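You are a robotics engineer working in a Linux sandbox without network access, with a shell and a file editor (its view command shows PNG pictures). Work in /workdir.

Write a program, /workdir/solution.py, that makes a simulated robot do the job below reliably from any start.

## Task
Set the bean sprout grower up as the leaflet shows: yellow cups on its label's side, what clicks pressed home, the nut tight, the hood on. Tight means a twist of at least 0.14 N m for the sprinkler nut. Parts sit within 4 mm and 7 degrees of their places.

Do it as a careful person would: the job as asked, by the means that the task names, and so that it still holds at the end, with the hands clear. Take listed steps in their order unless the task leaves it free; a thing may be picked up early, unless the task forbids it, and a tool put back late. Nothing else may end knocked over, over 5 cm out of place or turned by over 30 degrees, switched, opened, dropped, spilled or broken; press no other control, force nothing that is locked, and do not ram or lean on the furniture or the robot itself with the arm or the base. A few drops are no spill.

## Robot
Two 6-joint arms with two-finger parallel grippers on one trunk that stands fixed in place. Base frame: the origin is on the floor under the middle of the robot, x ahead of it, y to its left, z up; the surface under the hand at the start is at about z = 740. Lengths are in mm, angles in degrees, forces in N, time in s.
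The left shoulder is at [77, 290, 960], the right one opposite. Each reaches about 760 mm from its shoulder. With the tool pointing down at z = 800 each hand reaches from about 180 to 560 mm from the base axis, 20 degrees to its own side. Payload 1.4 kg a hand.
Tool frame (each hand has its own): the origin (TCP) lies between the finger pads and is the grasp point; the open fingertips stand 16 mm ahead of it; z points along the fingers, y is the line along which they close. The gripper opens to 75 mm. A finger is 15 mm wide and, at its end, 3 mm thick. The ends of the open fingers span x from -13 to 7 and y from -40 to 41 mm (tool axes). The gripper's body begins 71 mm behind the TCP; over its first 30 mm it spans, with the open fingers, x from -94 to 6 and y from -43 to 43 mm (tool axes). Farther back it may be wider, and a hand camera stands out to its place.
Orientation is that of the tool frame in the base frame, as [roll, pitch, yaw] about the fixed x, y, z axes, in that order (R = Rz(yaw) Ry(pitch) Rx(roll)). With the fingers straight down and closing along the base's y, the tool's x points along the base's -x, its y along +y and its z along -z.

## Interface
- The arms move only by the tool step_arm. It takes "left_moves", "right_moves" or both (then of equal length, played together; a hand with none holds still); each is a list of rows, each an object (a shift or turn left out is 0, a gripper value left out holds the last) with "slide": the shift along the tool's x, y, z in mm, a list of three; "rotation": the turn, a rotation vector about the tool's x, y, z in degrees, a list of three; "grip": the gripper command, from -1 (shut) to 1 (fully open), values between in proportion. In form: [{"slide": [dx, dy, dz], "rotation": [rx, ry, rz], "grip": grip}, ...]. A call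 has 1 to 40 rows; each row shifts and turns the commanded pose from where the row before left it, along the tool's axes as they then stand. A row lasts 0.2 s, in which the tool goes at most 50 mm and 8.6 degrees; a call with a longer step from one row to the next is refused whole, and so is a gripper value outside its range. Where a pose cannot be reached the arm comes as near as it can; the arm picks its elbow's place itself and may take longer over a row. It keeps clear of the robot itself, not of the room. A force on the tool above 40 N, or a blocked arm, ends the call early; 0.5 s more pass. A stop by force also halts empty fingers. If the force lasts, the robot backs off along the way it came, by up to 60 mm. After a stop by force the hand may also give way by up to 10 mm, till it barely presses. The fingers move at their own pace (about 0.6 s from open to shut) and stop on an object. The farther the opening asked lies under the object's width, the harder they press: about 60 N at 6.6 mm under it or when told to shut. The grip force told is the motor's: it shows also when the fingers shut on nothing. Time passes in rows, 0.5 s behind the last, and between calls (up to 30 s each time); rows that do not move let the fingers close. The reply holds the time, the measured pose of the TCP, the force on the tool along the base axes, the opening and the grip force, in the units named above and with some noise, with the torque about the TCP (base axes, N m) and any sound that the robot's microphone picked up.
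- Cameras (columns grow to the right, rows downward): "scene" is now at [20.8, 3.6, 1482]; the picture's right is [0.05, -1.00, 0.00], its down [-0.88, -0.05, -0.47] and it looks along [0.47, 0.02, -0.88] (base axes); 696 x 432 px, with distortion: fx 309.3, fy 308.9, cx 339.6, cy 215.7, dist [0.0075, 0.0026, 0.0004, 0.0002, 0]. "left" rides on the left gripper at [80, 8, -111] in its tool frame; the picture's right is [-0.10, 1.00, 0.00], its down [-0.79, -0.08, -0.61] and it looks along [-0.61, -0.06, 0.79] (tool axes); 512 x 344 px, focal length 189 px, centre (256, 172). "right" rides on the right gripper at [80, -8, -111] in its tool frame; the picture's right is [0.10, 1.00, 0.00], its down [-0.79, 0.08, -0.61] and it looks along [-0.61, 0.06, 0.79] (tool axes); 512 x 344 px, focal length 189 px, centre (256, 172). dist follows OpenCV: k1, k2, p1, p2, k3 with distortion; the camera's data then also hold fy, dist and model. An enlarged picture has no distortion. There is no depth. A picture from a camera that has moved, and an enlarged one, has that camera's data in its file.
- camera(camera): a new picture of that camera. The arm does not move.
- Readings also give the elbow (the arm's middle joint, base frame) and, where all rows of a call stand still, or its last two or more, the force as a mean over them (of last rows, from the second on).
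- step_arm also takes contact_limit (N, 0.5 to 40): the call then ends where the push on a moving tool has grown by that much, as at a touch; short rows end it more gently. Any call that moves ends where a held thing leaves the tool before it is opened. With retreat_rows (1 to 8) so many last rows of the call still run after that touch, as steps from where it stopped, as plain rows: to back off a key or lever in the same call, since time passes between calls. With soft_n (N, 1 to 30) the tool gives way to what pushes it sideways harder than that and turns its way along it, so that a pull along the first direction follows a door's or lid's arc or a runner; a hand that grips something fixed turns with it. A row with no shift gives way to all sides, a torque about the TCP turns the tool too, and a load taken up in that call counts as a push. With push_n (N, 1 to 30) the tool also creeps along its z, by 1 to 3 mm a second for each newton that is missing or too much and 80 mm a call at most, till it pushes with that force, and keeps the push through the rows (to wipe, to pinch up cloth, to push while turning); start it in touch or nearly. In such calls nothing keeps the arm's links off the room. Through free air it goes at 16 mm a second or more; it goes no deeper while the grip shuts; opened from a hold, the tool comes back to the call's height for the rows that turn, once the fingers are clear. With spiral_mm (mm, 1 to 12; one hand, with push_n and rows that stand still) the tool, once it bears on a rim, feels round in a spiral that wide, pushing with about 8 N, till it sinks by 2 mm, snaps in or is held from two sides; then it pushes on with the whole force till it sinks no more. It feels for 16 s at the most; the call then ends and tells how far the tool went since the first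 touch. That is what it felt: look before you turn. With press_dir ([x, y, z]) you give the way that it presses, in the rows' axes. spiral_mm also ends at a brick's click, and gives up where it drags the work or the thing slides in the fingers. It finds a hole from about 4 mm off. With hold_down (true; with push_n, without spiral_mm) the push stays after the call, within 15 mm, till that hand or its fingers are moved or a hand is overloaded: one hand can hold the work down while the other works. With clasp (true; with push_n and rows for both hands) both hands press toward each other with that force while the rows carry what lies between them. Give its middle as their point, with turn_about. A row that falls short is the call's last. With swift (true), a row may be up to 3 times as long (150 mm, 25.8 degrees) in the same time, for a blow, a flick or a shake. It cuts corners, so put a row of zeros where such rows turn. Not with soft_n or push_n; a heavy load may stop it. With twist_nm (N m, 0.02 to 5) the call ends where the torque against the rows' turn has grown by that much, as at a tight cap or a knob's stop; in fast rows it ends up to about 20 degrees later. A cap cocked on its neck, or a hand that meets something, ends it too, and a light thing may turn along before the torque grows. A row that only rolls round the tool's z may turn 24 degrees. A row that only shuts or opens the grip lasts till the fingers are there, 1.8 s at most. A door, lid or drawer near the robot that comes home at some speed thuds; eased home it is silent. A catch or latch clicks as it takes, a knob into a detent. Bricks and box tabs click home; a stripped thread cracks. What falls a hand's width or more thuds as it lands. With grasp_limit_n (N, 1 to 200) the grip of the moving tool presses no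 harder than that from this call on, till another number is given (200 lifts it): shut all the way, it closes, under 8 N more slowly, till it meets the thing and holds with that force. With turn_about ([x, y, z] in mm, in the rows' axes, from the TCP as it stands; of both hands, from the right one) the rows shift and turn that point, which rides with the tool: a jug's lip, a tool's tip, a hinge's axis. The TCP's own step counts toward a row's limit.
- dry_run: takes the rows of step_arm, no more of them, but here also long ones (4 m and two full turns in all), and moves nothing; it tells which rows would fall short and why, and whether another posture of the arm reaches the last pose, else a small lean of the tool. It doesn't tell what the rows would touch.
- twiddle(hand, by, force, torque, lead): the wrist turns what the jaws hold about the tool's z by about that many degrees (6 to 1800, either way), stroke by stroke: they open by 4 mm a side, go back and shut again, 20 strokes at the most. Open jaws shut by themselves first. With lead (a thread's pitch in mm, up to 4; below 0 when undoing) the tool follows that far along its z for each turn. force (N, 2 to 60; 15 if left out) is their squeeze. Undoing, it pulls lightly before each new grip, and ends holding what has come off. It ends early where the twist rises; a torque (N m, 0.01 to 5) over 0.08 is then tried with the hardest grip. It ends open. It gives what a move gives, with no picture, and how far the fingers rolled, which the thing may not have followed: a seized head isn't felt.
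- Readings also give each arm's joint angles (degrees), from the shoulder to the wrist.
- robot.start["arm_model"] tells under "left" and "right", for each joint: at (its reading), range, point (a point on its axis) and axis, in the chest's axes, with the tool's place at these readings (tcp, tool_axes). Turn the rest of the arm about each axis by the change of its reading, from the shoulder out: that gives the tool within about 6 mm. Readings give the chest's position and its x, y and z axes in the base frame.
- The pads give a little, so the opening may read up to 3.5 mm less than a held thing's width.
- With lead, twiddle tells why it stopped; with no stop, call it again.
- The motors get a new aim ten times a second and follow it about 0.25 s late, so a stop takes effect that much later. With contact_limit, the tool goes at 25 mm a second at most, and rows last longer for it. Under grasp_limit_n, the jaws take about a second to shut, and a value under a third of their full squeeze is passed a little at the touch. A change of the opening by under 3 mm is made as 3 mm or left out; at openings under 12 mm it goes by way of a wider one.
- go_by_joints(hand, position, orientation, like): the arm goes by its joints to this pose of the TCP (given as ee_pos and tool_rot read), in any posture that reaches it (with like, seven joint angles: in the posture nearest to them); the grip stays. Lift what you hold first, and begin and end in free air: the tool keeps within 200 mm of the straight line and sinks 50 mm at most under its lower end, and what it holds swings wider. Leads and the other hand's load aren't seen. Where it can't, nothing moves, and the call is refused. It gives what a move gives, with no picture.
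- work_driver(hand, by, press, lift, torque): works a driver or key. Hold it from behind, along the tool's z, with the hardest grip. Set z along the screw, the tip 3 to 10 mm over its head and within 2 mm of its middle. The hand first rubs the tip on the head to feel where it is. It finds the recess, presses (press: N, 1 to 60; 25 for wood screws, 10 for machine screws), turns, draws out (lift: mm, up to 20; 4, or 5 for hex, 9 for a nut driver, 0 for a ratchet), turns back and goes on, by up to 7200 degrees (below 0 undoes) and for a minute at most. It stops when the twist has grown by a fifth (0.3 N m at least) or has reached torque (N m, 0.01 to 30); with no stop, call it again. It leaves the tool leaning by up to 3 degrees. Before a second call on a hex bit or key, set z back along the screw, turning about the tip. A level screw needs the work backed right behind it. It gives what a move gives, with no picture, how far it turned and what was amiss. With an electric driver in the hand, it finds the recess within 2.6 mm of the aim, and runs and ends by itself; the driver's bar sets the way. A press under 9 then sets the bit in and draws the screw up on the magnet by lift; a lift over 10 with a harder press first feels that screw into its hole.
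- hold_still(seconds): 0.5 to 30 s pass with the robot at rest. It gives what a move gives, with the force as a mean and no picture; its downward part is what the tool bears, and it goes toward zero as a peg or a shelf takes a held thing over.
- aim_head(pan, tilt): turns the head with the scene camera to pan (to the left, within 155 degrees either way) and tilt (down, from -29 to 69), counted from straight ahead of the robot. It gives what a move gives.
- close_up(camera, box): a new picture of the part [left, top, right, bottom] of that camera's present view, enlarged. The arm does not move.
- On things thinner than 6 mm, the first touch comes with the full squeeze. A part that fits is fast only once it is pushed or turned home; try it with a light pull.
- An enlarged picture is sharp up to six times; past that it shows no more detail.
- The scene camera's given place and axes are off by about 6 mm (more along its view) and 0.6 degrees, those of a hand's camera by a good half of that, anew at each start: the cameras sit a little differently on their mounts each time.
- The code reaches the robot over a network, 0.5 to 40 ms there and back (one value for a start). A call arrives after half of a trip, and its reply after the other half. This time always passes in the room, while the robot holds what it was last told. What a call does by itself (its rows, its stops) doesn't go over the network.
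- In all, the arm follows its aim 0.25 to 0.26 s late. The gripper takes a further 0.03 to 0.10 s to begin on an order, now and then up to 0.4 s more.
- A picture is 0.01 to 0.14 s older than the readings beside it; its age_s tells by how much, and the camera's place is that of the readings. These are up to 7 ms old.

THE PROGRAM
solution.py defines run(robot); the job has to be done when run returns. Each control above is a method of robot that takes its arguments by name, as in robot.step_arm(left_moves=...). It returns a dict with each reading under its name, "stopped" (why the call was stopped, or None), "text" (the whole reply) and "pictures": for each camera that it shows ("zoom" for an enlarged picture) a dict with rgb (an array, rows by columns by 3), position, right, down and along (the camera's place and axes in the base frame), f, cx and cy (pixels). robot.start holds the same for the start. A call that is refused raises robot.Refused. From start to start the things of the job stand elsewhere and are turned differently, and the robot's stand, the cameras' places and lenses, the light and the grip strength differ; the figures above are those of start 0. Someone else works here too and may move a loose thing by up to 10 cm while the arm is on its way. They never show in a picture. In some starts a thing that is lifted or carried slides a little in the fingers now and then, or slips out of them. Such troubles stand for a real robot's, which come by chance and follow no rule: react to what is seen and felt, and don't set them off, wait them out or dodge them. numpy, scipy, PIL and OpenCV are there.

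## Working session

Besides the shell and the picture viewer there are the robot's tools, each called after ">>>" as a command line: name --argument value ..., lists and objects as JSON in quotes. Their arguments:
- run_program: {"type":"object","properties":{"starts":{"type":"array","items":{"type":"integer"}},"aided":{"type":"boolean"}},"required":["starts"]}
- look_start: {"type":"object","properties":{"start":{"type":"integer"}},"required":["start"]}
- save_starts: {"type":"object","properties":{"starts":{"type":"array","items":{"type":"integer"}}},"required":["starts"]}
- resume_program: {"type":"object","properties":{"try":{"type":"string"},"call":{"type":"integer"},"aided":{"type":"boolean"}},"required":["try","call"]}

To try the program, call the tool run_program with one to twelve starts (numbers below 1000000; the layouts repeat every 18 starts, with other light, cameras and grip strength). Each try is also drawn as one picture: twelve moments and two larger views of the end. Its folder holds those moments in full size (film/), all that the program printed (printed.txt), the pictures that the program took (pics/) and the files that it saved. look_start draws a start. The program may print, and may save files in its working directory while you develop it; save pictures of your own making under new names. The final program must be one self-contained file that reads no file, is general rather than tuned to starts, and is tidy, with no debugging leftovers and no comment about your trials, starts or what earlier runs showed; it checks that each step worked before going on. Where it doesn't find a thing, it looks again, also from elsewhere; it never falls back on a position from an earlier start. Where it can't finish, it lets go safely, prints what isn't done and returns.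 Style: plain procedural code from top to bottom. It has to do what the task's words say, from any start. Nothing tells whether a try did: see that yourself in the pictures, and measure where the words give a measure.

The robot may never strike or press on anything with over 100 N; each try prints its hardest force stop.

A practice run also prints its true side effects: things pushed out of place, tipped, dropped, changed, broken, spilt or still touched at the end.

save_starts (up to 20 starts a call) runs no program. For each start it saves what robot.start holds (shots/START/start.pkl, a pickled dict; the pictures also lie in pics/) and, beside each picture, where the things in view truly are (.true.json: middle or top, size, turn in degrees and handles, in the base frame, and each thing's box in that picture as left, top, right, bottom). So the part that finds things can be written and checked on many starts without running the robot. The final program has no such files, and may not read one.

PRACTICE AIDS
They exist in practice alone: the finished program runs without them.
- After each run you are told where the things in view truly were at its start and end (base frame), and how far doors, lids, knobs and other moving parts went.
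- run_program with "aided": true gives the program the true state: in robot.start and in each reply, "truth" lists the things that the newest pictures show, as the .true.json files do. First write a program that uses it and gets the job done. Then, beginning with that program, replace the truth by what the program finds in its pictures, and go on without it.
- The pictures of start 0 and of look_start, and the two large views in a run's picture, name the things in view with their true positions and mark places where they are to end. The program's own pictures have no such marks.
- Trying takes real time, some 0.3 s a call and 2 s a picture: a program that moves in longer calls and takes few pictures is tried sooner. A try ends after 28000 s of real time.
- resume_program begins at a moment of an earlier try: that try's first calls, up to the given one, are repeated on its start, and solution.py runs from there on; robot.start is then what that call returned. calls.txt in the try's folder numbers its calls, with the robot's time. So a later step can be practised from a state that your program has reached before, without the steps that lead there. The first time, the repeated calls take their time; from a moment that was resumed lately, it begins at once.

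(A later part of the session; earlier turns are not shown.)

```bash
cd /workdir && ls && wc -l src/*.py dev/*.py && cat build.sh && cat dev/hooks.py
```

```text
build.sh
dev
pics
runs
shots
solution.py
src
src_v1
src_v2
src_v3
start0
   119 src/1_kin.py
   248 src/2_vis.py
   123 src/3_parts.py
   292 src/4_arm.py
   144 src/5_look.py
   326 src/6_survey.py
   664 src/7_job.py
    33 dev/an1.py
    34 dev/an2.py
     7 dev/c1.py
    22 dev/c2.py
    25 dev/c3.py
    29 dev/c4.py
    22 dev/c5.py
    10 dev/c6.py
    15 dev/c7.py
     3 dev/c8.py
    32 dev/e2.py
    50 dev/e3.py
    33 dev/e4.py
    19 dev/e5.py
     5 dev/env.py
    27 dev/f1.py
    31 dev/f2.py
    11 dev/h1.py
    18 dev/h2.py
    18 dev/h3.py
    23 dev/h4.py
    75 dev/hooks.py
    13 dev/ins.py
   120 dev/kin.py
    16 dev/layouts.py
    14 dev/mont.py
    63 dev/mot0.py
    73 dev/plan.py
    18 dev/r1.py
     9 dev/s0.py
    33 dev/s1.py
    27 dev/s2.py
    35 dev/s3.py
    22 dev/s4.py
    30 dev/s5.py
    36 dev/s6.py
    31 dev/shapes0.py
     8 dev/sub.py
     7 dev/t.py
   106 dev/tools.py
    15 dev/truthsurvey.py
   224 dev/vis.py
    27 dev/x1.py
    23 dev/x2.py
     6 dev/x3.py
  3414 total
#!/bin/sh
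# usage: build.sh [extra python appended]
cd /workdir
cat src/1_kin.py src/2_vis.py src/3_parts.py src/4_arm.py src/5_look.py src/6_survey.py src/7_job.py dev/hooks.py > solution.py
echo "STOP = ${STOP:-99}" >> solution.py
for f in "$@"; do cat $f >> solution.py; done
python3 -c "import solution"
if [ -n "$STATE" ]; then echo "STATE = '$(base64 -w0 $STATE)'" >> solution.py; fi

# ================================================================ development hooks
import pickle, time
np.set_printoptions(precision=2, suppress=True, linewidth=200)
DEV = dict(n=0, calls=0, t=0, fits=[])
def note(*a):
    with open('trace.txt', 'a') as f: print('[%d %.0fs]' % (DEV['calls'], DEV['t']), *a, file=f)
def begin_log(robot):
    for name in ('step_arm', 'go_by_joints', 'close_up', 'camera', 'aim_head', 'hold_still', 'twiddle'):
        def wrap(f):
            def g(**k):
                DEV['calls'] += 1
                r = f(**k)
                if 'truth' in r: DEV['truth'] = r['truth']
                return r
            return g
        setattr(robot, name, wrap(getattr(robot, name)))
def log_reply(arm, control, reply):
    DEV['t'] = reply['t']; DEV['reply'] = reply
    if reply['t'] > LIMIT: raise TimeUp()
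    extra = [l for l in reply['text'].split('\n') if l.split(':')[0] not in reply and 'joints allow' not in l and l.strip()]
    if np.abs(arm['q'] - arm['aim']).max() > 8 and control == 'step_arm':
        note('LAG', arm['q'], arm['aim'], [l for l in reply['text'].split('\n') if not l.startswith(('left', 'right', 'chest', 'head'))], reply[arm['hand'] + '_wrist_force'])
    known = ('t', 'stopped', 'text', 'pictures', 'truth', 'chest position', 'chest axes', 'head pan, tilt')
    extra += ['%s=%s' % kv for kv in reply.items() if kv[0] not in known and not kv[0].startswith(('left', 'right'))]
    extra = [e for e in extra if not e.startswith(('stops so far', 'stopped in'))]
    if reply['stopped'] or extra: note('REPLY', control, reply['stopped'], extra)
def where(arm, seat, tag):
    D = inv(seat) @ tool(arm) @ inv(arm['grip']); r = DEV['reply']; h = arm['hand']
    note(tag, D[:3, 3], rotvec(D[:3, :3]), 'F', r[h + '_wrist_force'], 'w', arm['width'])
def show(tag, view, items, blockers, score, *more):
    DEV['n'] += 1
    im = np.ascontiguousarray((255 * (view['rgb'] / 255.) ** 0.7).astype(np.uint8)[..., ::-1])
    for shape, T in items:
        p, _ = edge_points(view, shape, T, blockers, 250)
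        for u in pixels(view, apply(inv(view['pose']) @ T, p)):
            cv2.circle(im, tuple(np.round(u * 16).astype(int).tolist()), 8, (255, 255, 0), -1, cv2.LINE_AA, 4)
    cv2.imwrite('v%03d_%s.jpg' % (DEV['n'], tag), im)
    note('v%03d' % DEV['n'], tag, '%.2f' % score, *more)
    with open('fits.pkl', 'ab') as f:
        pickle.dump(dict(n=DEV['n'], tag=tag, call=DEV['calls'], pose=view['pose'], T=items[0][1], score=score,
                         things={k: (t['kind'], t['pose'], t['fitted']) for k, t in THINGS.items()},
                         arms={h: dict(tool=tool(a), width=a['width'], q=a['q'], held=a['held'] and a['held']['name']) for h, a in ARMS.items()},
                         f=view['f'], centre=view['centre']), f)
def checkpoint(name, done):
    state = dict(calls=DEV['calls'], things=THINGS, done=done, heard=HEARD, scene={k: v if k != 'lens' else dict({a: v[a] for a in ('f', 'size', 'centre', 'pose', 'grey')}, tone=v['tone'].clip(0, 255).astype(np.uint8)) for k, v in SCENE.items() if k != 'robot'},
                 arms={h: {k: (v if k != 'lens' else {a: v[a] for a in ('f', 'size', 'centre')}) for k, v in a.items() if k != 'robot'} for h, a in ARMS.items()})
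    pickle.dump(state, open('state_%04d_%s.pkl' % (DEV['calls'], name.replace(' ', '_')), 'wb'))
    note('checkpoint', name)
STATE = None
def resume(robot, done):
    if STATE is None: return False
    import base64
    s = pickle.loads(base64.b64decode(STATE)); THINGS.update(s['things']); SCENE.update(s['scene']); SCENE['robot'] = robot; done.update(s['done']); SCENE['lens']['tone'] = np.float32(SCENE['lens']['tone']); DEV['calls'] = s['calls']
    for h, a in s['arms'].items(): ARMS[h] = dict(a, robot=robot)
    if 'robot' not in THINGS: THINGS['robot'] = dict(name='robot', kind='robot', pose=frame(), fitted=False)
    for t in THINGS.values(): t['solids'] = SOLIDS.get(t['kind'], t.get('solids'))
    return True
def truth_nut(robot, gap, skew):
    d = {t['name'][-5:]: t['yaw'] for t in DEV.get('truth', []) if any(k in t['name'] for k in ('nut', 'cross', 'tank', 'riser'))}
    note('gap %.2f skew %.1f' % (gap, skew), d, 'rel', (d.get('r nut', 0) - d.get(' pipe', 0) + 180) % 360 - 180)

NAMES = {'cup deck': 'deck', 'soybean cup': 'yellow cup', 'mung bean cup': 'green cup', 'bean weight': 'weight', 'sprinkler cross': 'cross','smoked hood': 'hood', 'drain cap': 'cap', 'water pump': 'pump', 'riser pipe': 'riser', 'sprinkler nut': 'nut'}
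def report(robot):
    note('stock', 'missing', missing(), '; '.join('%s %s %.0f' % (k, centre(t).round().astype(int).tolist(), tilt(t['pose'])) for k, t in THINGS.items() if t['name'] in KIT))
_new_arm = new_arm
def new_arm(robot, hand):
    return _new_arm(robot, hand) if STATE is None else None

LIMIT = 1650
class TimeUp(Exception): pass
_run = run
def run(robot):
    try: _run(robot)
    except TimeUp: print('dev time limit')
```

```bash
cd /workdir && cat src/7_job.py
```

```text
# ---------------------------------------------------------------- choosing a grip

LEANS = np.arange(-35, 56, 5)
SPARE = 14          # how much wider than a part the fingers open
HOOD_RISE = 128     # how high over its seat the hood is carried, to clear the nut


def grip_pose(kind, yaw, lean, raised=0):
    """The tool's pose in the part's frame, with the lowest corner of the fingertips at the part's tip height."""
    part, lean = PARTS[kind], np.asarray(lean, float)
    c, s = np.cos(np.radians(lean)), np.sin(np.radians(lean))
    height = part['tips'] + raised + np.max([(z - 9) * c + x * s for x, z in ((4.2, 16), (6, 11), (-7, 16), (-22, -4))], 0)
    at = np.stack([part['out'] + 0 * height, 0 * height, height], -1)
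    return frame(R=turn(2, yaw)) @ tool_pose(at, 0, lean) @ frame(-PADS)


def awkwardness(arm, poses, lift, width, things, screening=()):
    """How ill each tool pose suits, with the way back along the fingers and a lift (inf: it cannot be done).

    The screening things should not stand between the camera and the pads. Poses that were tried in vain suit less."""
    ways = [poses, poses @ frame([0, 0, -40]), shifted(poses, lift * UP)]
    q, room = joints(arm, np.array(ways))
    q, room = q[0], room.min(0)
    cost = 0.3 * np.maximum(16 - room, 0) ** 2 + (q[..., 4] / 14) ** 2 + (q[..., 5] / 35) ** 2
    for T in arm['tried']:
        cost += 50 * np.exp(-np.square((poses - T) / [0.5, 0.5, 0.5, 60]).sum((-1, -2)))
    cost = np.where(room > 2, cost + np.maximum(-SIDE[arm['hand']] * q[..., 0] - 45, 0) ** 2 / 20, np.inf)
    able = np.isfinite(cost)
    if able.any():
        gap = np.min([clearance(arm, T[able], hand_balls(arm['hand'], width), things) for T in ways], 0)
        lines_of_sight = np.concatenate([np.linspace([*PADS, 20], [80, 0, z, 0], 12) for z in (-111, -151)])
        sight_gap = gaps(poses[able], lines_of_sight, named('robot') + [t for t in screening if t['kind'] not in ('table', 'board')])
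        trouble = (np.maximum(12 - gap, 0) ** 2).sum(1) + (np.clip(-sight_gap, 0, 20) ** 2).sum(1)
        cost[able] += np.where((gap.min(1) > 0.3) & (sight_gap[:, 0] > 0), trouble, np.inf)
    return cost


def choose_grip(arm, thing, seat, rise):
    """The best grip for taking a thing to its seat: its cost, the grip, and the seat turned to suit the arm."""
    part = PARTS[thing['kind']]
    yaws = np.arange(0, 360, 6 if part['facets'] == 36 else 5)
    off_its_peg = thing['kind'] == 'cross' and thing['pose'][2, 3] < BOARD + 4
    grips = grip_pose(thing['kind'], yaws, LEANS[:, None], 2.5 * off_its_peg)
    others, width = in_the_way(arm, thing), part['width'] + SPARE
    take = awkwardness(arm, thing['pose'] @ grips, part['free'] + 8, width, others + [thing], others)
    take[:, yaws % part['facets'] != 0] = np.inf
    put = awkwardness(arm, seat @ grips, rise, width, others + [dict(thing, pose=seat)])
    same = (yaws[:, None] - yaws) % part['repeat'] == 0
    cost = np.where(same, take[:, :, None] + put[:, None], np.inf) + (((LEANS - 22) / 5) ** 2)[:, None, None]
    lean, at_take, at_put = np.unravel_index(cost.argmin(), cost.shape)
    if thing['kind'] != 'weight' and np.isfinite(cost.min()): note('grip', arm['hand'], thing['name'], 'lean', LEANS[lean], 'yaw', yaws[at_take], yaws[at_put], 'cost %.0f %.0f %.0f' % (cost.min(), take[lean, at_take], put[lean, at_put]))  #D
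    return cost.min(), grips[lean, at_take], yaws[at_put] - yaws[at_take]


# ---------------------------------------------------------------- taking and fitting a part

def take(arm, thing, grip):
    """Grip a part and lift it. Gives False where it is not as expected, so that a new plan is needed."""
    part, shape = PARTS[thing['kind']], SHAPES[thing['kind']]
    width, slant = min(part['width'] + SPARE, 75), 1 if tilt(thing['pose']) < 1 else 4
    park_others(arm)
    travel(arm, thing['pose'] @ grip @ frame([0, 0, -40]), width)
    doubt = [3, 3, 4 if thing['kind'] == 'cross' or slant > 1 else 1.5, slant, slant, 2]
    T = sight(arm, hand_view(arm, outline(thing), 22), shape, thing['pose'], doubt, screens(arm, thing), 0.42, 35)
    arm['tried'].append(thing['pose'] @ grip)
    if T is None:
        forget(thing)
        return False
    thing['pose'] = T
    if joints(arm, T @ grip)[1] < 0 or clearance(arm, (T @ grip)[None], hand_balls(arm['hand'], width), [])[0, -1] < -2:
        return False
    settle(arm, T @ grip @ frame([0, 0, -6]), 4)
    view = hand_view(arm, outline(thing), 6)
    T, score, _ = locate(view, shape, [thing['pose']], 5, [1.5, 1.5, 1.5, 0.5, 0.5, 0.7], screens(arm, thing), 1)
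    show('near', view, [(shape, T)], screens(arm, thing), score, (inv(thing['pose']) @ T)[:3, 3], (inv(T @ grip) @ tool(arm))[:3, 3])  #D
    if score < 0.3:
        raise Trouble('the %s is not between the fingers' % thing['name'])
    thing['pose'] = T
    settle(arm, T @ grip)
    set_fingers(arm, 0, part['squeeze'])
    note('width', arm['width'])  #D
    if not part['width'] - 8 < arm['width'] < part['width'] + 2.5:
        set_fingers(arm, width)
        raise Trouble('the fingers did not close on the %s' % thing['name'])
    seen = inv(tool(arm)) @ thing['pose']
    pads = apply(seen, grip[:3, 3] + 9 * grip[:3, 2])
    square_on = rotmat(np.degrees(np.cross(seen[:3, :3] @ grip[:3, 1] if part['facets'] > 5 else
                                           unit(np.array([0, 1, 0]) - seen[:3, 2] * seen[1, 2]), [0, 1, 0])))
    arm['held'], arm['grip'], arm['taken'] = thing, inv(frame(pads * [1, 0, 1], square_on) @ frame(-pads) @ seen), tool(arm)
    straight(arm, shifted(tool(arm), (part['free'] + 8) * (T[:3, 2] if tilt(T) < 8 else UP)), 8)
    check_load(arm)
    return True


def let_go(arm):
    thing = arm['held']
    thing['pose'] = tool(arm) @ inv(arm['grip'])
    arm['held'] = None
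    set_fingers(arm, min(PARTS[thing['kind']]['width'] + SPARE, 75))
    straight(arm, tool(arm) @ frame([0, 0, -40]))


def put_down(arm, T):
    """Lower the tool to a pose at which what it holds stands on something, and let go."""
    travel(arm, shifted(T, (PARTS[arm['held']['kind']]['free'] + 12) * UP))
    straight(arm, shifted(T, -5 * UP), 5, free=False)
    press(arm, 0)
    let_go(arm)


def free_spots(thing):
    """Places on the board or the table with room for a part and the fingers."""
    view, board, radius = SCENE['lens'], THINGS['board'], np.linalg.norm(part_balls(thing['kind'])[:, :2], axis=1).max()
    spots = lattice(range(240, 640, 30), range(-600, 601, 30), BOARD)
    inside = ([170, 410] - np.abs(apply(inv(board['pose']), spots)[:, :2])).min(1)
    spots[inside < 0, 2] = TABLE
    others = [t for t in THINGS.values() if t is not thing and t['kind'] not in ('table', 'board')]
    room = gaps(frame(spots + 8 * UP), np.zeros((1, 4)), others).min(1)
    plain = sample(view, painted(view, 'ground'), spots[:, None] + ring(radius + 20, 0, 16))[0].mean(1) > 0.85
    good = plain & (np.abs(inside) > radius + 12) & (room > radius + 20)
    return spots[good], np.maximum(radius + 50 - room[good], 0) + np.maximum(radius + 35 - np.abs(inside[good]), 0)


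def choose_move(arm, thing):
    """The best way to stand a part up within easy reach, or else to lay it down on the way there: cost, grip, tool pose."""
    part, (spots, cramped) = PARTS[thing['kind']], free_spots(thing)
    out = (spots - shoulder(arm['hand']))[:, :2]
    cramped = cramped + (np.maximum(np.abs(np.linalg.norm(out, axis=1) - 330) - 50, 0) / 10) ** 2
    near = np.argsort(cramped)[:36]
    yaws, leans, width = np.arange(0, 360, part['facets']), np.arange(-180, 180, 5), min(part['width'] + SPARE, 75)
    slants = {s: s * s / 10 for s in ((0,) if thing['kind'] == 'riser' else (-20, -10, 0, 10, 20))}
    if tilt(thing['pose']) > 45:
        slants.update({side * s: (300 if tilt(thing['pose']) < 135 else 100) + (s - 90) ** 2 / 10 for s in (80, 90, 100, 110) for side in (1, -1)})
    headings = np.degrees(np.arctan2(out[near, 1], out[near, 0])) + np.array([-40, 0, 40])[:, None]
    others, balls, best = in_the_way(arm, thing), part_balls(thing['kind']), (np.inf, None, None)
    for depth in (9, 12):
        grips = frame(R=turn(2, yaws)) @ tool_pose([part['out'], 0, part['waist']], 0, leans[:, None]) @ frame([0, 0, -depth])
        poses, take_cost = thing['pose'] @ grips, np.full(grips.shape[:2], np.inf)
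        sensible = (poses[..., 2, 2] < -0.5) & (np.abs(poses[..., 2, 1]) < 0.4)
        take_cost[sensible] = awkwardness(arm, poses[sensible], part['free'] + 8, width, others + [thing], others) + 5 * (depth - 9)
        for lean, costs, row in zip(leans, take_cost, grips):
            for slant, penalty in slants.items():
                lean_down = (lean - slant + 180) % 360 - 180
                if costs.min() + penalty < best[0] and -45 <= lean_down <= 60 and len(near):
                    held = tool_pose([0, 0, 0], 0, lean_down) @ inv(row[costs.argmin()])
                    offset = apply(held, [0, 0, half_height(thing['kind'])]) * [1, 1, 0] + (apply(held, balls[:, :3])[:, 2].min() - 2) * UP
                    downs = frame(spots[near], turn(2, headings)) @ tool_pose(-offset, 0, lean_down)
                    cost = costs.min() + penalty + cramped[near] + awkwardness(arm, downs, 25, width, others)
                    if abs(slant) > 45:     # the grip that will stand it up has to be possible there, too
                        next_grip = tool_pose([0, 0, part['width'] / 2 + 3], 0, -30 if slant > 0 else 40) @ frame([0, 0, -12])
                        cost += awkwardness(arm, frame(spots[near], turn(2, headings)) @ next_grip, 25, width, others)
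                    if cost.min() < best[0]:
                        best = cost.min(), row[costs.argmin()], downs.reshape(-1, 4, 4)[cost.argmin()]
                        DEV['move'] = (lean, slant, lean_down, depth, costs.min())  #D
    note('move', arm['hand'], thing['name'], '%.0f' % best[0], DEV.pop('move', None), None if best[2] is None else best[2][:3, 3])  #D
    return best


def restage(things):
    """Move one of some parts that no single grip takes to the seat."""
    plans = [(*choose_move(arm, thing), arm, thing) for thing in things for arm in ARMS.values()]
    cost, grip, down, arm, thing = min(plans, key=lambda plan: plan[0])
    if not np.isfinite(cost):
        raise Trouble('no hand can take the %s' % thing['name'])
    if take(arm, thing, grip):
        goal = down @ inv(grip) @ arm['grip']
        put_down(arm, frame(goal[:3, 3], down[:3, :3]))
        forget(thing)


def landing(arm, tip, height):
    """The joints and the place of a point on the tool, once the shoulder alone has lowered it to a height."""
    q = arm['q'].copy()
    for _ in range(3):
        point = apply(tool(arm, q), tip)
        q[1] += (height - point[2]) / rates(arm, point, q)[2, 1]
    return q, point


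def line_up(arm, mouth, play):
    """Trim the wrist until lowering the shoulder would bring the part's foot onto the mouth."""
    tip = inv(arm['grip'])[:3, 3]
    for _ in range(12):
        q, point = landing(arm, tip, mouth[2])
        miss = (mouth - point)[:2]
        note('line', miss, 'gap %.1f' % (apply(tool(arm), tip)[2] - mouth[2]))  #D
        if np.linalg.norm(miss) < play:
            return
        J = rates(arm, point, q)
        J = J[:2] - np.outer(J[:2, 1], J[2] / J[2, 1])
        step = np.zeros(6)
        step[[3, 4]] = np.linalg.solve(J[:, [3, 4]], miss)
        if abs(step[4]) < 0.3:
            step[4], step[[3, 5]] = 0, np.linalg.solve(J[:, [3, 5]], miss)
        nudge(arm, np.clip(step, -2, 2) * (np.abs(step) * np.linalg.norm(J, axis=0) > 0.55 * play))


def poise(arm, seat, height, drop):
    """Bring the part to where the shoulder alone lowers it, by drop mm, to this height over its seat."""
    over = seat @ frame([0, 0, height])
    q = joints(arm, over @ arm['grip'])[0]
    q[1] += drop / rates(arm, over[:3, 3], q)[2, 1]
    straight(arm, tool(arm, q), 8)


def lower(arm, height):
    """Lower the part's foot to a height by the shoulder alone, so that the other joints' friction holds them."""
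    ahead = lag(arm, arm['q'])
    aim = landing(arm, inv(arm['grip'])[:3, 3], height)[0] + ahead + np.eye(6)[1] * arm['band']
    send(arm, list(np.linspace(arm['q'] + ahead, aim, 5)) + [aim])


def height_over(arm, seat):
    return (inv(seat) @ tool(arm) @ inv(arm['grip']))[2, 3]


def look_at_work(arm, base):
    """Find the base and the held part afresh. The deck is found together with the riser that stands in it."""
    group = [base] + [t for t in fitted() if (base['kind'], t['kind']) == ('deck', 'riser')]
    wide, near = sight_grower(arm, outline(base), 10), check_load(arm)
    shape, blockers, doubt = shape_of(group), screens(arm, *group), [1, 1, 0.5, 0.3, 0.3, 0.5]
    T = locate(wide, shape, [base['pose']], 3, doubt, blockers, 1, 3)[0]
    T, score, info = refine([wide, near], shape, T, doubt, blockers, (4, 3, 3, 2, 2))
    show('base', wide, [(shape, T)], blockers, score, (inv(base['pose']) @ T)[:3, 3], rotvec((inv(base['pose']) @ T)[:3, :3]), np.sqrt(np.diag(np.linalg.inv(info + 1e-2 * np.eye(6)))))  #D
    if base['kind'] in ('deck', 'cross') and score > 0.45:
        off = inv(base['pose']) @ T
        move_along(group, base['pose'] @ levelled(off, 0))
    return T


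def press_home(arm, most):
    """Press what the fingers hold down, harder and harder till it clicks, and ease off."""
    for force in (3, 6, 10, 15, 20, 25, 30):
        if force <= most and not clicked():
            press(arm, force)
            note('press', force, tool(arm)[:3, 3])  #D
    press(arm, 0)


def centre_up(arm, base, place):
    """Shift a part that has play on its seat to the middle of its place in the tank."""
    for _ in range(3):
        seat, tank = look_at_work(arm, base) @ place, THINGS['tank']['pose']
        x, y, z = apply(inv(tank), seat[:3, 3])
        seat[:3, 3] = apply(tank, [40 * round(x / 40), 40 * round(y / 40), z])
        note('centre', (inv(seat) @ arm['held']['pose'])[:3, 3], '%.1f %.1f' % (x, y))  #D
        if np.linalg.norm((inv(seat) @ arm['held']['pose'])[:2, 3]) < 1.7:
            return
        poise(arm, seat, 0, 4)
        line_up(arm, seat[:3, 3], 0.7)
        lower(arm, seat[2, 3] - 3)
        press(arm, 0)


def insert(arm, base, place):
    """Bring the held part into its place, which is given in the frame of the base."""
    thing = arm['held']
    kind, entry = thing['kind'], PARTS[thing['kind']]['entry']
    travel(arm, base['pose'] @ place @ frame([0, 0, entry + 22]) @ arm['grip'])
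    check_load(arm)
    sight_grower(arm, outline(THINGS['tank']))
    arm['tried'].append(base['pose'] @ place @ arm['grip'])
    for farther in (0, 0, -1.2, 1.2, -2.4, 2.4):        # along the camera's view, where it judges least well
        goal = base['pose'] @ place @ arm['grip']
        if gaps(goal[None], hand_balls(arm['hand'], arm['width']), in_the_way(arm)).min() < -1.5:
            raise Trouble('the %s has slid too far in the fingers' % thing['name'])
        listen_anew()
< truncated lines 269-340 >
...rn(2, yaw)))
        let_go(arm)
        view = hand_view(arm, outline(thing), 25)
        view['pose'] = sight_grower(arm, outline(THINGS['tank']))['pose']
        blockers = np.zeros((0, 3, 3))
    T = seated(view, kind, base['pose'] @ place, np.concatenate([blockers, screens(arm, thing)]))
    if T is None:
        raise Trouble('the %s does not sit right' % name)
    thing.update(pose=T, fitted=True)
    return thing


# ---------------------------------------------------------------- the nut

NUT_OPEN = 42


def choose_stroke():
    """The arm, the lean, the first heading and the length of the best stroke for turning the nut."""
    yaws, leans, options = np.arange(-180, 180, 3), np.arange(20, 51, 5), []
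    things = [t for t in THINGS.values() if t['kind'] not in ('nut', 'cross', 'riser')]
    for arm in ARMS.values():
        for lean in leans:
            poses = frame(THINGS['nut']['pose'][:3, 3]) @ grip_pose('nut', yaws, lean + 0 * yaws)
            able = (joints(arm, poses)[1] > 5) & (gaps(poses, hand_balls(arm['hand'], NUT_OPEN), things).min(1) > 5)
            for span in np.split(yaws[able], np.flatnonzero(np.diff(yaws[able]) > 3) + 1):
                if len(span) > 14:
                    length = min(np.ptp(span), 162)
                    options.append((length - 2 * lean + 0.01 * np.ptp(span), arm, lean, span.mean() + length / 2, length))
    if not options:
        raise Trouble('no arm can turn the nut')
    return max(options, key=lambda option: option[0])[1:]


def look_at_nut(arm):
    """Find the nut and the cross afresh. Gives the gap that is left between them."""
    nut, cross = THINGS['nut'], THINGS['cross']
    view, height = hand_view(arm, outline(cross), 6), nut['pose'][2, 3] - cross['pose'][2, 3]
    N, score, _ = locate(view, SHAPES['nut'], [nut['pose'] @ frame(R=turn(2, a)) for a in (0, 9, 18, 27)], 12,
                         [2, 2, 2, 0.3, 0.3, 6], hand_faces(arm), 4, 5)
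    show('nut', view, [(SHAPES['nut'], N)], hand_faces(arm), score, (inv(nut['pose']) @ N)[:3, 3], heading(N))  #D
    nut['pose'] = N
    C, cross_score, _ = locate(view, SHAPES['cross'], N @ frame([0, 0, -height], turn(2, np.arange(0, 90, 4))), 2.5,
                               [0.1, 0.1, 2, 0.3, 0.3, 4], screens(arm, cross), 3, 5)
    shift = C[:3, 3] - cross['pose'][:3, 3]
    show('cross', view, [(SHAPES['cross'], C)], screens(arm, cross), cross_score, shift, heading(C))  #D
    if min(score, cross_score) < 0.35:
        raise Trouble('the nut and the cross are not seen on the riser')
    for thing in fitted():
        thing['pose'] = shifted(thing['pose'], shift)
    nut['pose'], cross['pose'] = (frame(T[:3, 3], turn(2, heading(T))) for T in (N, C))
    return N[2, 3] - C[2, 3] - 10


def grip_nut(arm, lean, first, squeeze):
    """Grip the nut by the flats nearest to the first heading. Gives the heading of the grip."""
    nut = THINGS['nut']['pose']
    yaw = first - (first - heading(nut)) % 36
    settle(arm, frame(nut[:3, 3] + 1.2 * UP) @ grip_pose('nut', yaw, lean))
    set_fingers(arm, 0, squeeze)
    if not 23 < arm['width'] < 32:
        raise Trouble('the fingers did not close on the nut')
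    return yaw


def swing(arm, lean, start, end, rate, above, **how):
    """Turn the hand about the nut from one heading to another, by rate degrees a row."""
    yaws = np.linspace(start, end, 2 + int(abs(end - start) / rate))[1:]
    glide(arm, joints(arm, frame(THINGS['nut']['pose'][:3, 3] + above * UP) @ grip_pose('nut', yaws, lean + 0 * yaws))[0], **how)


def reseat(arm):
    """Stand the riser, which has come out of the pump, straight by the nut in the fingers, and press it home."""
    nut = THINGS['nut']
    arm['held'], arm['grip'] = nut, inv(nut['pose']) @ tool(arm)
    for lift in (0, 2, 4, 2, 4):
        if popped():
            tank = look_at_work(arm, THINGS['tank'])
            axis = apply(tank, [0, 0, apply(inv(tank), nut['pose'][:3, 3])[2] + lift])
            note('reseat', axis - nut['pose'][:3, 3], rotvec(levelled(nut['pose'], 0)[:3, :3].T @ nut['pose'][:3, :3]), true_lean())  #D
            straight(arm, frame(axis, turn(2, heading(nut['pose']))) @ arm['grip'], 3, free=False)
            press_home(arm, 25)
    arm['held'] = None
    if popped():
        raise Trouble('the riser has come out of the pump')


def stroke(arm, lean, first, end, most, rate):
    """Turn the nut on, with a light push that keeps it in the thread and the riser in the pump. Gives the last twist."""
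    yaw = grip_nut(arm, lean, first, 25 if rate > 4 else 50)
    end = yaw if popped() else max(end, yaw - most)
    if probe(arm): end = yaw  #D
    swing(arm, lean, yaw, end, rate, 1.2, rest=0, free=False, push=4)
    twist = arm['twist']
    note('stroke %.0f by %.0f rate %.1f twist %.2f w %.1f' % (yaw, yaw - end, rate, twist, arm['width']), DEV['reply'][arm['hand'] + '_wrist_force'], 'off', (tool(arm) @ inv(grip_pose('nut', end, lean)))[:3, 3] - THINGS['nut']['pose'][:3, 3] - 1.2 * UP)  #D
    send(arm, [arm['aim']] * 4)
    press(arm, 0)
    if popped():
        THINGS['nut']['pose'] = THINGS['nut']['pose'] @ frame(R=turn(2, end - yaw))
        reseat(arm)
    set_fingers(arm, NUT_OPEN)
    swing(arm, lean, end, first - 18, 7, 3)
    return twist


def tighten():
    """Run the nut down till it is tight; the riser then turns along, until the cross is square with the tank."""
    arm, lean, first, length = choose_stroke()
    note('strokes', arm['hand'], lean, first, length)  #D
    park_others(arm)
    start = grip_pose('nut', first - 18, lean)
    travel(arm, frame(THINGS['nut']['pose'][:3, 3]) @ start @ frame([0, 0, -40]), NUT_OPEN)
    sight_grower(arm, outline(THINGS['tank']))
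    straight(arm, frame(THINGS['nut']['pose'][:3, 3] + 4 * UP) @ start)
    idle, tight = [], False
    for _ in range(60):
        if tight:
            sight_grower(arm, outline(THINGS['tank']), 0)
        gap = look_at_nut(arm)
        skew = (heading(THINGS['cross']['pose']) - heading(THINGS['tank']['pose']) + 3) % 90 - 3
        robot = arm['robot']; truth_nut(robot, gap, skew)  #D
        if tight and skew < 3 and not popped():
            return straight(arm, tool(arm) @ frame([0, 0, -40]))
        listen_anew()
        twist = stroke(arm, lean, first, first - length, skew if tight else length, 7 if gap > 1 and not tight else 2.5)
        if twist > (np.median(idle) if len(idle) > 2 else 0.1) + 0.22 and gap < 2.5:
            tight = True
        elif gap > 1:
            idle.append(twist)
    raise Trouble('the nut does not get tight')


# ---------------------------------------------------------------- the hood

def grower_view(blockers):
    """A picture from the scene camera, with that camera's pose set by the grower."""
    tank = THINGS['tank']['pose']
    view = scene_view(apply(tank, np.vstack([oblong(92, 92, z) for z in (0, 190)])), 14)
    T, score, _ = locate(view, shape_of(fitted()), [tank], 14, [6, 6, 2, 0.2, 0.2, 1.5], blockers)
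    show('scenetank', view, [(shape_of(fitted()), T)], blockers, score, (inv(tank) @ T)[:3, 3], rotvec((inv(tank) @ T)[:3, :3]))  #D
    if score < 0.25:
        raise Trouble('the grower is not seen')
    return dict(view, pose=tank @ inv(T) @ view['pose'])


def see_hood(arm, reach):
    """Learn from the scene camera how the held hood stands over the tank."""
    hood = arm['held']
    hood['pose'] = tool(arm) @ inv(arm['grip'])
    view = grower_view(np.concatenate([hand_faces(arm), faces_of([hood])]))
    if hood['pose'][2, 3] > BOARD + 100:
        view = dict(scene_view(outline(hood), 8 + reach), pose=view['pose'])
    blockers = np.concatenate([hand_faces(arm), faces_of(fitted())])
    draws = np.random.default_rng(0).normal(size=(8, 3)) * reach / 8
    guesses = [hood['pose']] + [hood['pose'] @ frame([0, 0, 0], rotmat(w)) for w in draws]
    H, score, _ = locate(view, SHAPES['hood'], guesses, reach, np.array([1, 1, 1, 0.5, 0.5, 0.5]) * reach / 3, blockers)
    show('scenehood', view, [(SHAPES['hood'], H)], blockers, score, (inv(hood['pose']) @ H)[:3, 3], (inv(THINGS['tank']['pose']) @ H)[:3, 3], rotvec((inv(THINGS['tank']['pose']) @ H)[:3, :3]))  #D
    if score < 0.3:
        raise Trouble('the hood is not seen over the tank')
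    hood['pose'], arm['grip'] = H, inv(H) @ tool(arm)


def misfit(thing, seat):
    """How far the corners of a thing lie from where they would on the seat: sideways, and upward."""
    corners = oblong(90, 90, 0)
    miss = apply(inv(seat) @ thing['pose'], corners) - corners
    return np.abs(miss[:, :2]).max(), miss[:, 2].max()


def cover(arm, seat):
    """Lower the hood over the grower onto the tank's shoulder."""
    hood = arm['held']
    arm['tried'].append(seat @ arm['grip'])
    travel(arm, seat @ frame([0, 0, HOOD_RISE]) @ arm['grip'], margin=30)
    see_hood(arm, 24)
    straight(arm, seat @ frame([0, 0, HOOD_RISE - 15]) @ arm['grip'], 8)
    for _ in range(4):
        for _ in range(5):
            straight(arm, seat @ frame([0, 0, 24]) @ arm['grip'], 8)
            see_hood(arm, 9)
            note('misfit', misfit(hood, seat))  #D
            if popped():
                raise Trouble('the hood has knocked the riser out')
            if misfit(hood, seat)[0] < 2:
                break
        straight(arm, seat @ frame([0, 0, -2]) @ arm['grip'], 4, free=False)
        where(arm, seat, 'down')  #D
        if height_over(arm, seat) > 5:
            feel_in(arm)
            where(arm, seat, 'felt')  #D
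        listen_anew()
        press_home(arm, 10)
        see_hood(arm, 9)
        note('misfit', misfit(hood, seat))  #D
        if max(misfit(hood, seat)) < 4:
            return
    raise Trouble('the hood does not go on')


# ---------------------------------------------------------------- the job

HOLES = {'far left': (40, 40), 'far right': (40, -40), 'near left': (-40, 40), 'near right': (-40, -40)}
# step: the part, the step whose part it sits on, and where (x runs from the label's side to the far side)
STEPS = {'drain cap': ('cap', 'tank', (0, -48, 6.5)), 'pump': ('pump', 'tank', (0, 0, 6.5)),
         'deck': ('deck', 'tank', (0, 0, 40)), 'riser': ('riser', 'deck', (0, 0, -14)),
         **{hole + ' cup': ('green cup' if x > 0 else 'yellow cup', 'deck', (x, y, -7.5)) for hole, (x, y) in HOLES.items()},
         **{hole + ' weight': ('weight', hole + ' cup', (0, 0, 40)) for hole in HOLES},
         'cross': ('cross', 'deck', (0, 0, 68)), 'nut': ('nut', 'cross', (0, 0, 17.5)), 'hood': ('hood', 'tank', (0, 0, 36))}


def get_bearings(arm):
    """Calibrate an arm and its camera on the fingers and the tank."""
    park_others(arm)
    find_mount(arm)
    middle = apply(THINGS['tank']['pose'], [0, 0, 150])
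    out = middle[:2] - shoulder(arm['hand'])[:2]
    poses = tool_pose(middle - 40 * np.r_[unit(out), 0], np.degrees(np.arctan2(out[1], out[0])), np.arange(15, 55, 3))
    travel(arm, poses[np.argmax(joints(arm, poses)[1] > 8)], margin=50)
    if arm['mount_score'] < 0.85:
        find_mount(arm)
    sight_grower(arm, outline(THINGS['tank']), 40)
    sight_grower(arm, outline(THINGS['tank']), 5)
    note('bias', arm['bias'])  #D
    arm['ready'] = True


def clear_hands():
    """Put back whatever is still held, and take both hands out of the way."""
    for arm in ARMS.values():
        order(arm, 'hold_still', seconds=0.5)
        if arm['astray']:
            relax(arm)
        thing = arm['held']
        if thing is not None and arm['width'] < PARTS[thing['kind']]['width'] - 9:
            arm['held'] = None
            forget(thing)
        elif thing is not None and (thing['fitted'] or thing['kind'] in CLICKING and clicked()):
            let_go(arm)
        elif thing is not None:
            straight(arm, shifted(tool(arm), 15 * UP), 6, free=False)
            put_down(arm, arm['taken'])
            SCENE['may be seated'] = False
        elif arm['squeeze'] > 5:
            set_fingers(arm, arm['width'] + SPARE)
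        park(arm)


def take_stock(step, done, tries):
    """Find the parts for a step afresh; the one in hand may have come to sit on its seat."""
    name, base, at = STEPS[step]
    kind, least = name.split()[-1], 0.52 - 0.01 * tries
    clear_hands()
    for thing in named(name):
        if not any(thing is other for other in done.values()):
            SCENE['may be seated'] |= thing['fitted']
            forget(thing)
    if SCENE['may be seated'] and (kind not in CLICKING or clicked()):
        view, blockers = dict(grower_view(None), grey=SCENE['lens']['grey']), faces_of(fitted())
        T = seated(view, kind, done[base]['pose'] @ frame(at), blockers)
        if T is not None and (kind == 'hood' or standing_out(view, name, SHAPES[kind], T, blockers) > 0.15):
            add(name, T)['fitted'] = True
    if 'tank' not in done:
        order(ARMS['left'], 'aim_head', pan=0, tilt=56)
    survey([name] if 'tank' in done else KIT, least)
    done['tank'] = THINGS['tank']
    for arm in ARMS.values():
        if not arm['ready']:
            get_bearings(arm)
    if name in missing():
        search(name, least)
    SCENE['may be seated'] &= name in missing()


def advance(step, done):
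    """Go on with a step."""
    name = STEPS[step][0]
    places = [(done[base], frame(at)) for other, (part, base, at) in STEPS.items() if part == name and other not in done]
    sitting = [t for t in named(name) if t['fitted'] and not any(t is other for other in done.values())]
    thing = sitting[0] if sitting else fit(name, places)
    if thing is not None:
        if name == 'nut':
            checkpoint('nuton', done)  #D
            tighten()
        done[step], SCENE['may be seated'] = thing, False
        listen_anew()
        for arm in ARMS.values():
            arm['tried'].clear()
        checkpoint(step, done)  #D


def run(robot):
    begin_log(robot)  #D
    SCENE['robot'], SCENE['may be seated'], done, sure = robot, False, {}, False
    for hand in SIDE:
        ARMS[hand] = new_arm(robot, hand)
    add('robot', frame())
    add('table', frame([500, 0, TABLE]))
    sure = resume(robot, done)  #D
    left, tries = list(STEPS), dict.fromkeys(STEPS, 0)
    while left and tries[left[0]] < 12:
        step = left[0]
        note('=====', step)  #D
        try:
            if not sure or STEPS[step][0] in missing():
                take_stock(step, done, tries[step])
                report(robot)  #D
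            sure = True
            advance(step, done)
        except Trouble as trouble:
            print('%s: %s' % (step, trouble))
            note('TROUBLE', trouble)  #D
            sure = False
        tries[step] += 1
        if popped() and 'hood' not in done:
            done.pop('nut', None)       # that step presses the riser home again
        left = [step for step in STEPS if step not in done]
    if left:
        print('Not done:', ', '.join(left))
    for _ in range(3):
        try:
            return clear_hands()
        except Trouble as trouble:
            print('Clearing the hands:', trouble)
```

```bash
cd /workdir && sed -n 262,345p src/7_job.py
```

```text
    sight_grower(arm, outline(THINGS['tank']))
    arm['tried'].append(base['pose'] @ place @ arm['grip'])
    for farther in (0, 0, -1.2, 1.2, -2.4, 2.4):        # along the camera's view, where it judges least well
        goal = base['pose'] @ place @ arm['grip']
        if gaps(goal[None], hand_balls(arm['hand'], arm['width']), in_the_way(arm)).min() < -1.5:
            raise Trouble('the %s has slid too far in the fingers' % thing['name'])
        listen_anew()
        poise(arm, base['pose'] @ place, entry, 6.5)
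        seat = look_at_work(arm, base) @ place
        mouth = apply(seat, [0, 0, entry])
        line_up(arm, mouth + farther * unit((mouth - (tool(arm) @ arm['mount'])[:3, 3]) * [1, 1, 0]), PARTS[kind]['play'])
        lower(arm, mouth[2] - 9)
        where(arm, seat, 'lowered')  #D
        if height_over(arm, seat) > entry - 4:
            press_home(arm, 3)
            where(arm, seat, 'pushed')  #D
        if height_over(arm, seat) > entry - 3 and not clicked() and kind != 'nut':
            feel_in(arm)
            where(arm, seat, 'felt')  #D
        if height_over(arm, seat) > entry - 3 and not clicked():
            continue
        if not clicked():
            straight(arm, seat @ frame([0, 0, -2]) @ arm['grip'], 6, free=False)
            where(arm, seat, 'down')  #D
        if height_over(arm, seat) > 6 and not clicked():
            feel_in(arm)
            where(arm, seat, 'felt')  #D
        press_home(arm, 30 if kind in CLICKING else 3)
        where(arm, seat, 'eased')  #D
        if clicked() if kind in CLICKING else height_over(arm, seat) < 4:
            if kind in ('deck', 'cup', 'weight'):
                centre_up(arm, base, place)
            seen_bias(arm, base, place)  #D
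            return
    raise Trouble('the %s does not go in' % thing['name'])


def seated(view, kind, seat, blockers, reach=6):
    """The pose of a part, if the view shows it on its seat."""
    depths, yaws = ((0, -4, -7.5), (0, 9, 18, 27)) if kind == 'nut' else ((0,), (0,))
    guesses = [seat @ frame([0, 0, z], turn(2, yaw)) for z in depths for yaw in yaws]
    T, score, _ = locate(view, SHAPES[kind], guesses, reach, [2, 2, 3, 1.5, 1.5, 3], blockers)
    off = inv(seat) @ T
    heights = apply(off, ring(SOLIDS[kind][0][4], 0, 8))[:, 2]
    show('placed', view, [(SHAPES[kind], T)], blockers, score, off[:3, 3], rotvec(off[:3, :3]))  #D
    if score > 0.38 and np.linalg.norm(off[:2, 3]) < 7 and heights.max() < 4.5 and heights.min() > min(depths) - 6:
        yaw = heading(off) if kind in ('deck', 'cross', 'nut', 'hood') else 0
        return seat @ frame(off[:3, 3] * [kind != 'riser', kind != 'riser', kind == 'nut'], turn(2, yaw))


def share_out(loose, seats):
    """The plan for the first seat, where the loose parts are shared out among the seats as suits the arms best."""
    rise = HOOD_RISE if loose[0]['kind'] == 'hood' else PARTS[loose[0]['kind']]['entry'] + 22
    plans = [[min(((*choose_grip(arm, thing, seat, rise), arm, thing) for arm in ARMS.values()), key=lambda plan: plan[0])
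              for thing in loose] for seat in seats[:len(loose)]]
    costs = [[min(plan[0], 1500 - 100 * k) for plan in row] for k, row in enumerate(plans)]
    return plans[0][linear_sum_assignment(costs)[1][0]]


def fit(name, places):
    """Take a loose part of this name to the first of some places, each a base and a pose in its frame.

    Gives the part, or None if it is not there yet."""
    kind, loose, (base, place) = name.split()[-1], [t for t in named(name) if not t['fitted']], places[0]
    if not loose:
        raise Trouble('no %s is found' % name)
    cost, grip, yaw, arm, thing = share_out(loose, [each['pose'] @ at for each, at in places])
    note('plan', arm['hand'], name, 'cost %.0f' % cost, 'lean %.0f' % np.degrees(np.arccos(-grip[2, 2])), thing['pose'][:3, 3])  #D
    if not np.isfinite(cost):
        return restage(loose)
    if not take(arm, thing, grip):
        return None
    SCENE['may be seated'] = True
    if kind == 'hood':
        cover(arm, base['pose'] @ place @ frame(R=turn(2, yaw)))
        let_go(arm)
        view, blockers = grower_view(np.concatenate([hand_faces(arm), faces_of([thing])])), hand_faces(arm)
    else:
        insert(arm, base, place @ frame(R=turn(2, yaw)))
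        let_go(arm)
        view = hand_view(arm, outline(thing), 25)
        view['pose'] = sight_grower(arm, outline(THINGS['tank']))['pose']
        blockers = np.zeros((0, 3, 3))
    T = seated(view, kind, base['pose'] @ place, np.concatenate([blockers, screens(arm, thing)]))
```

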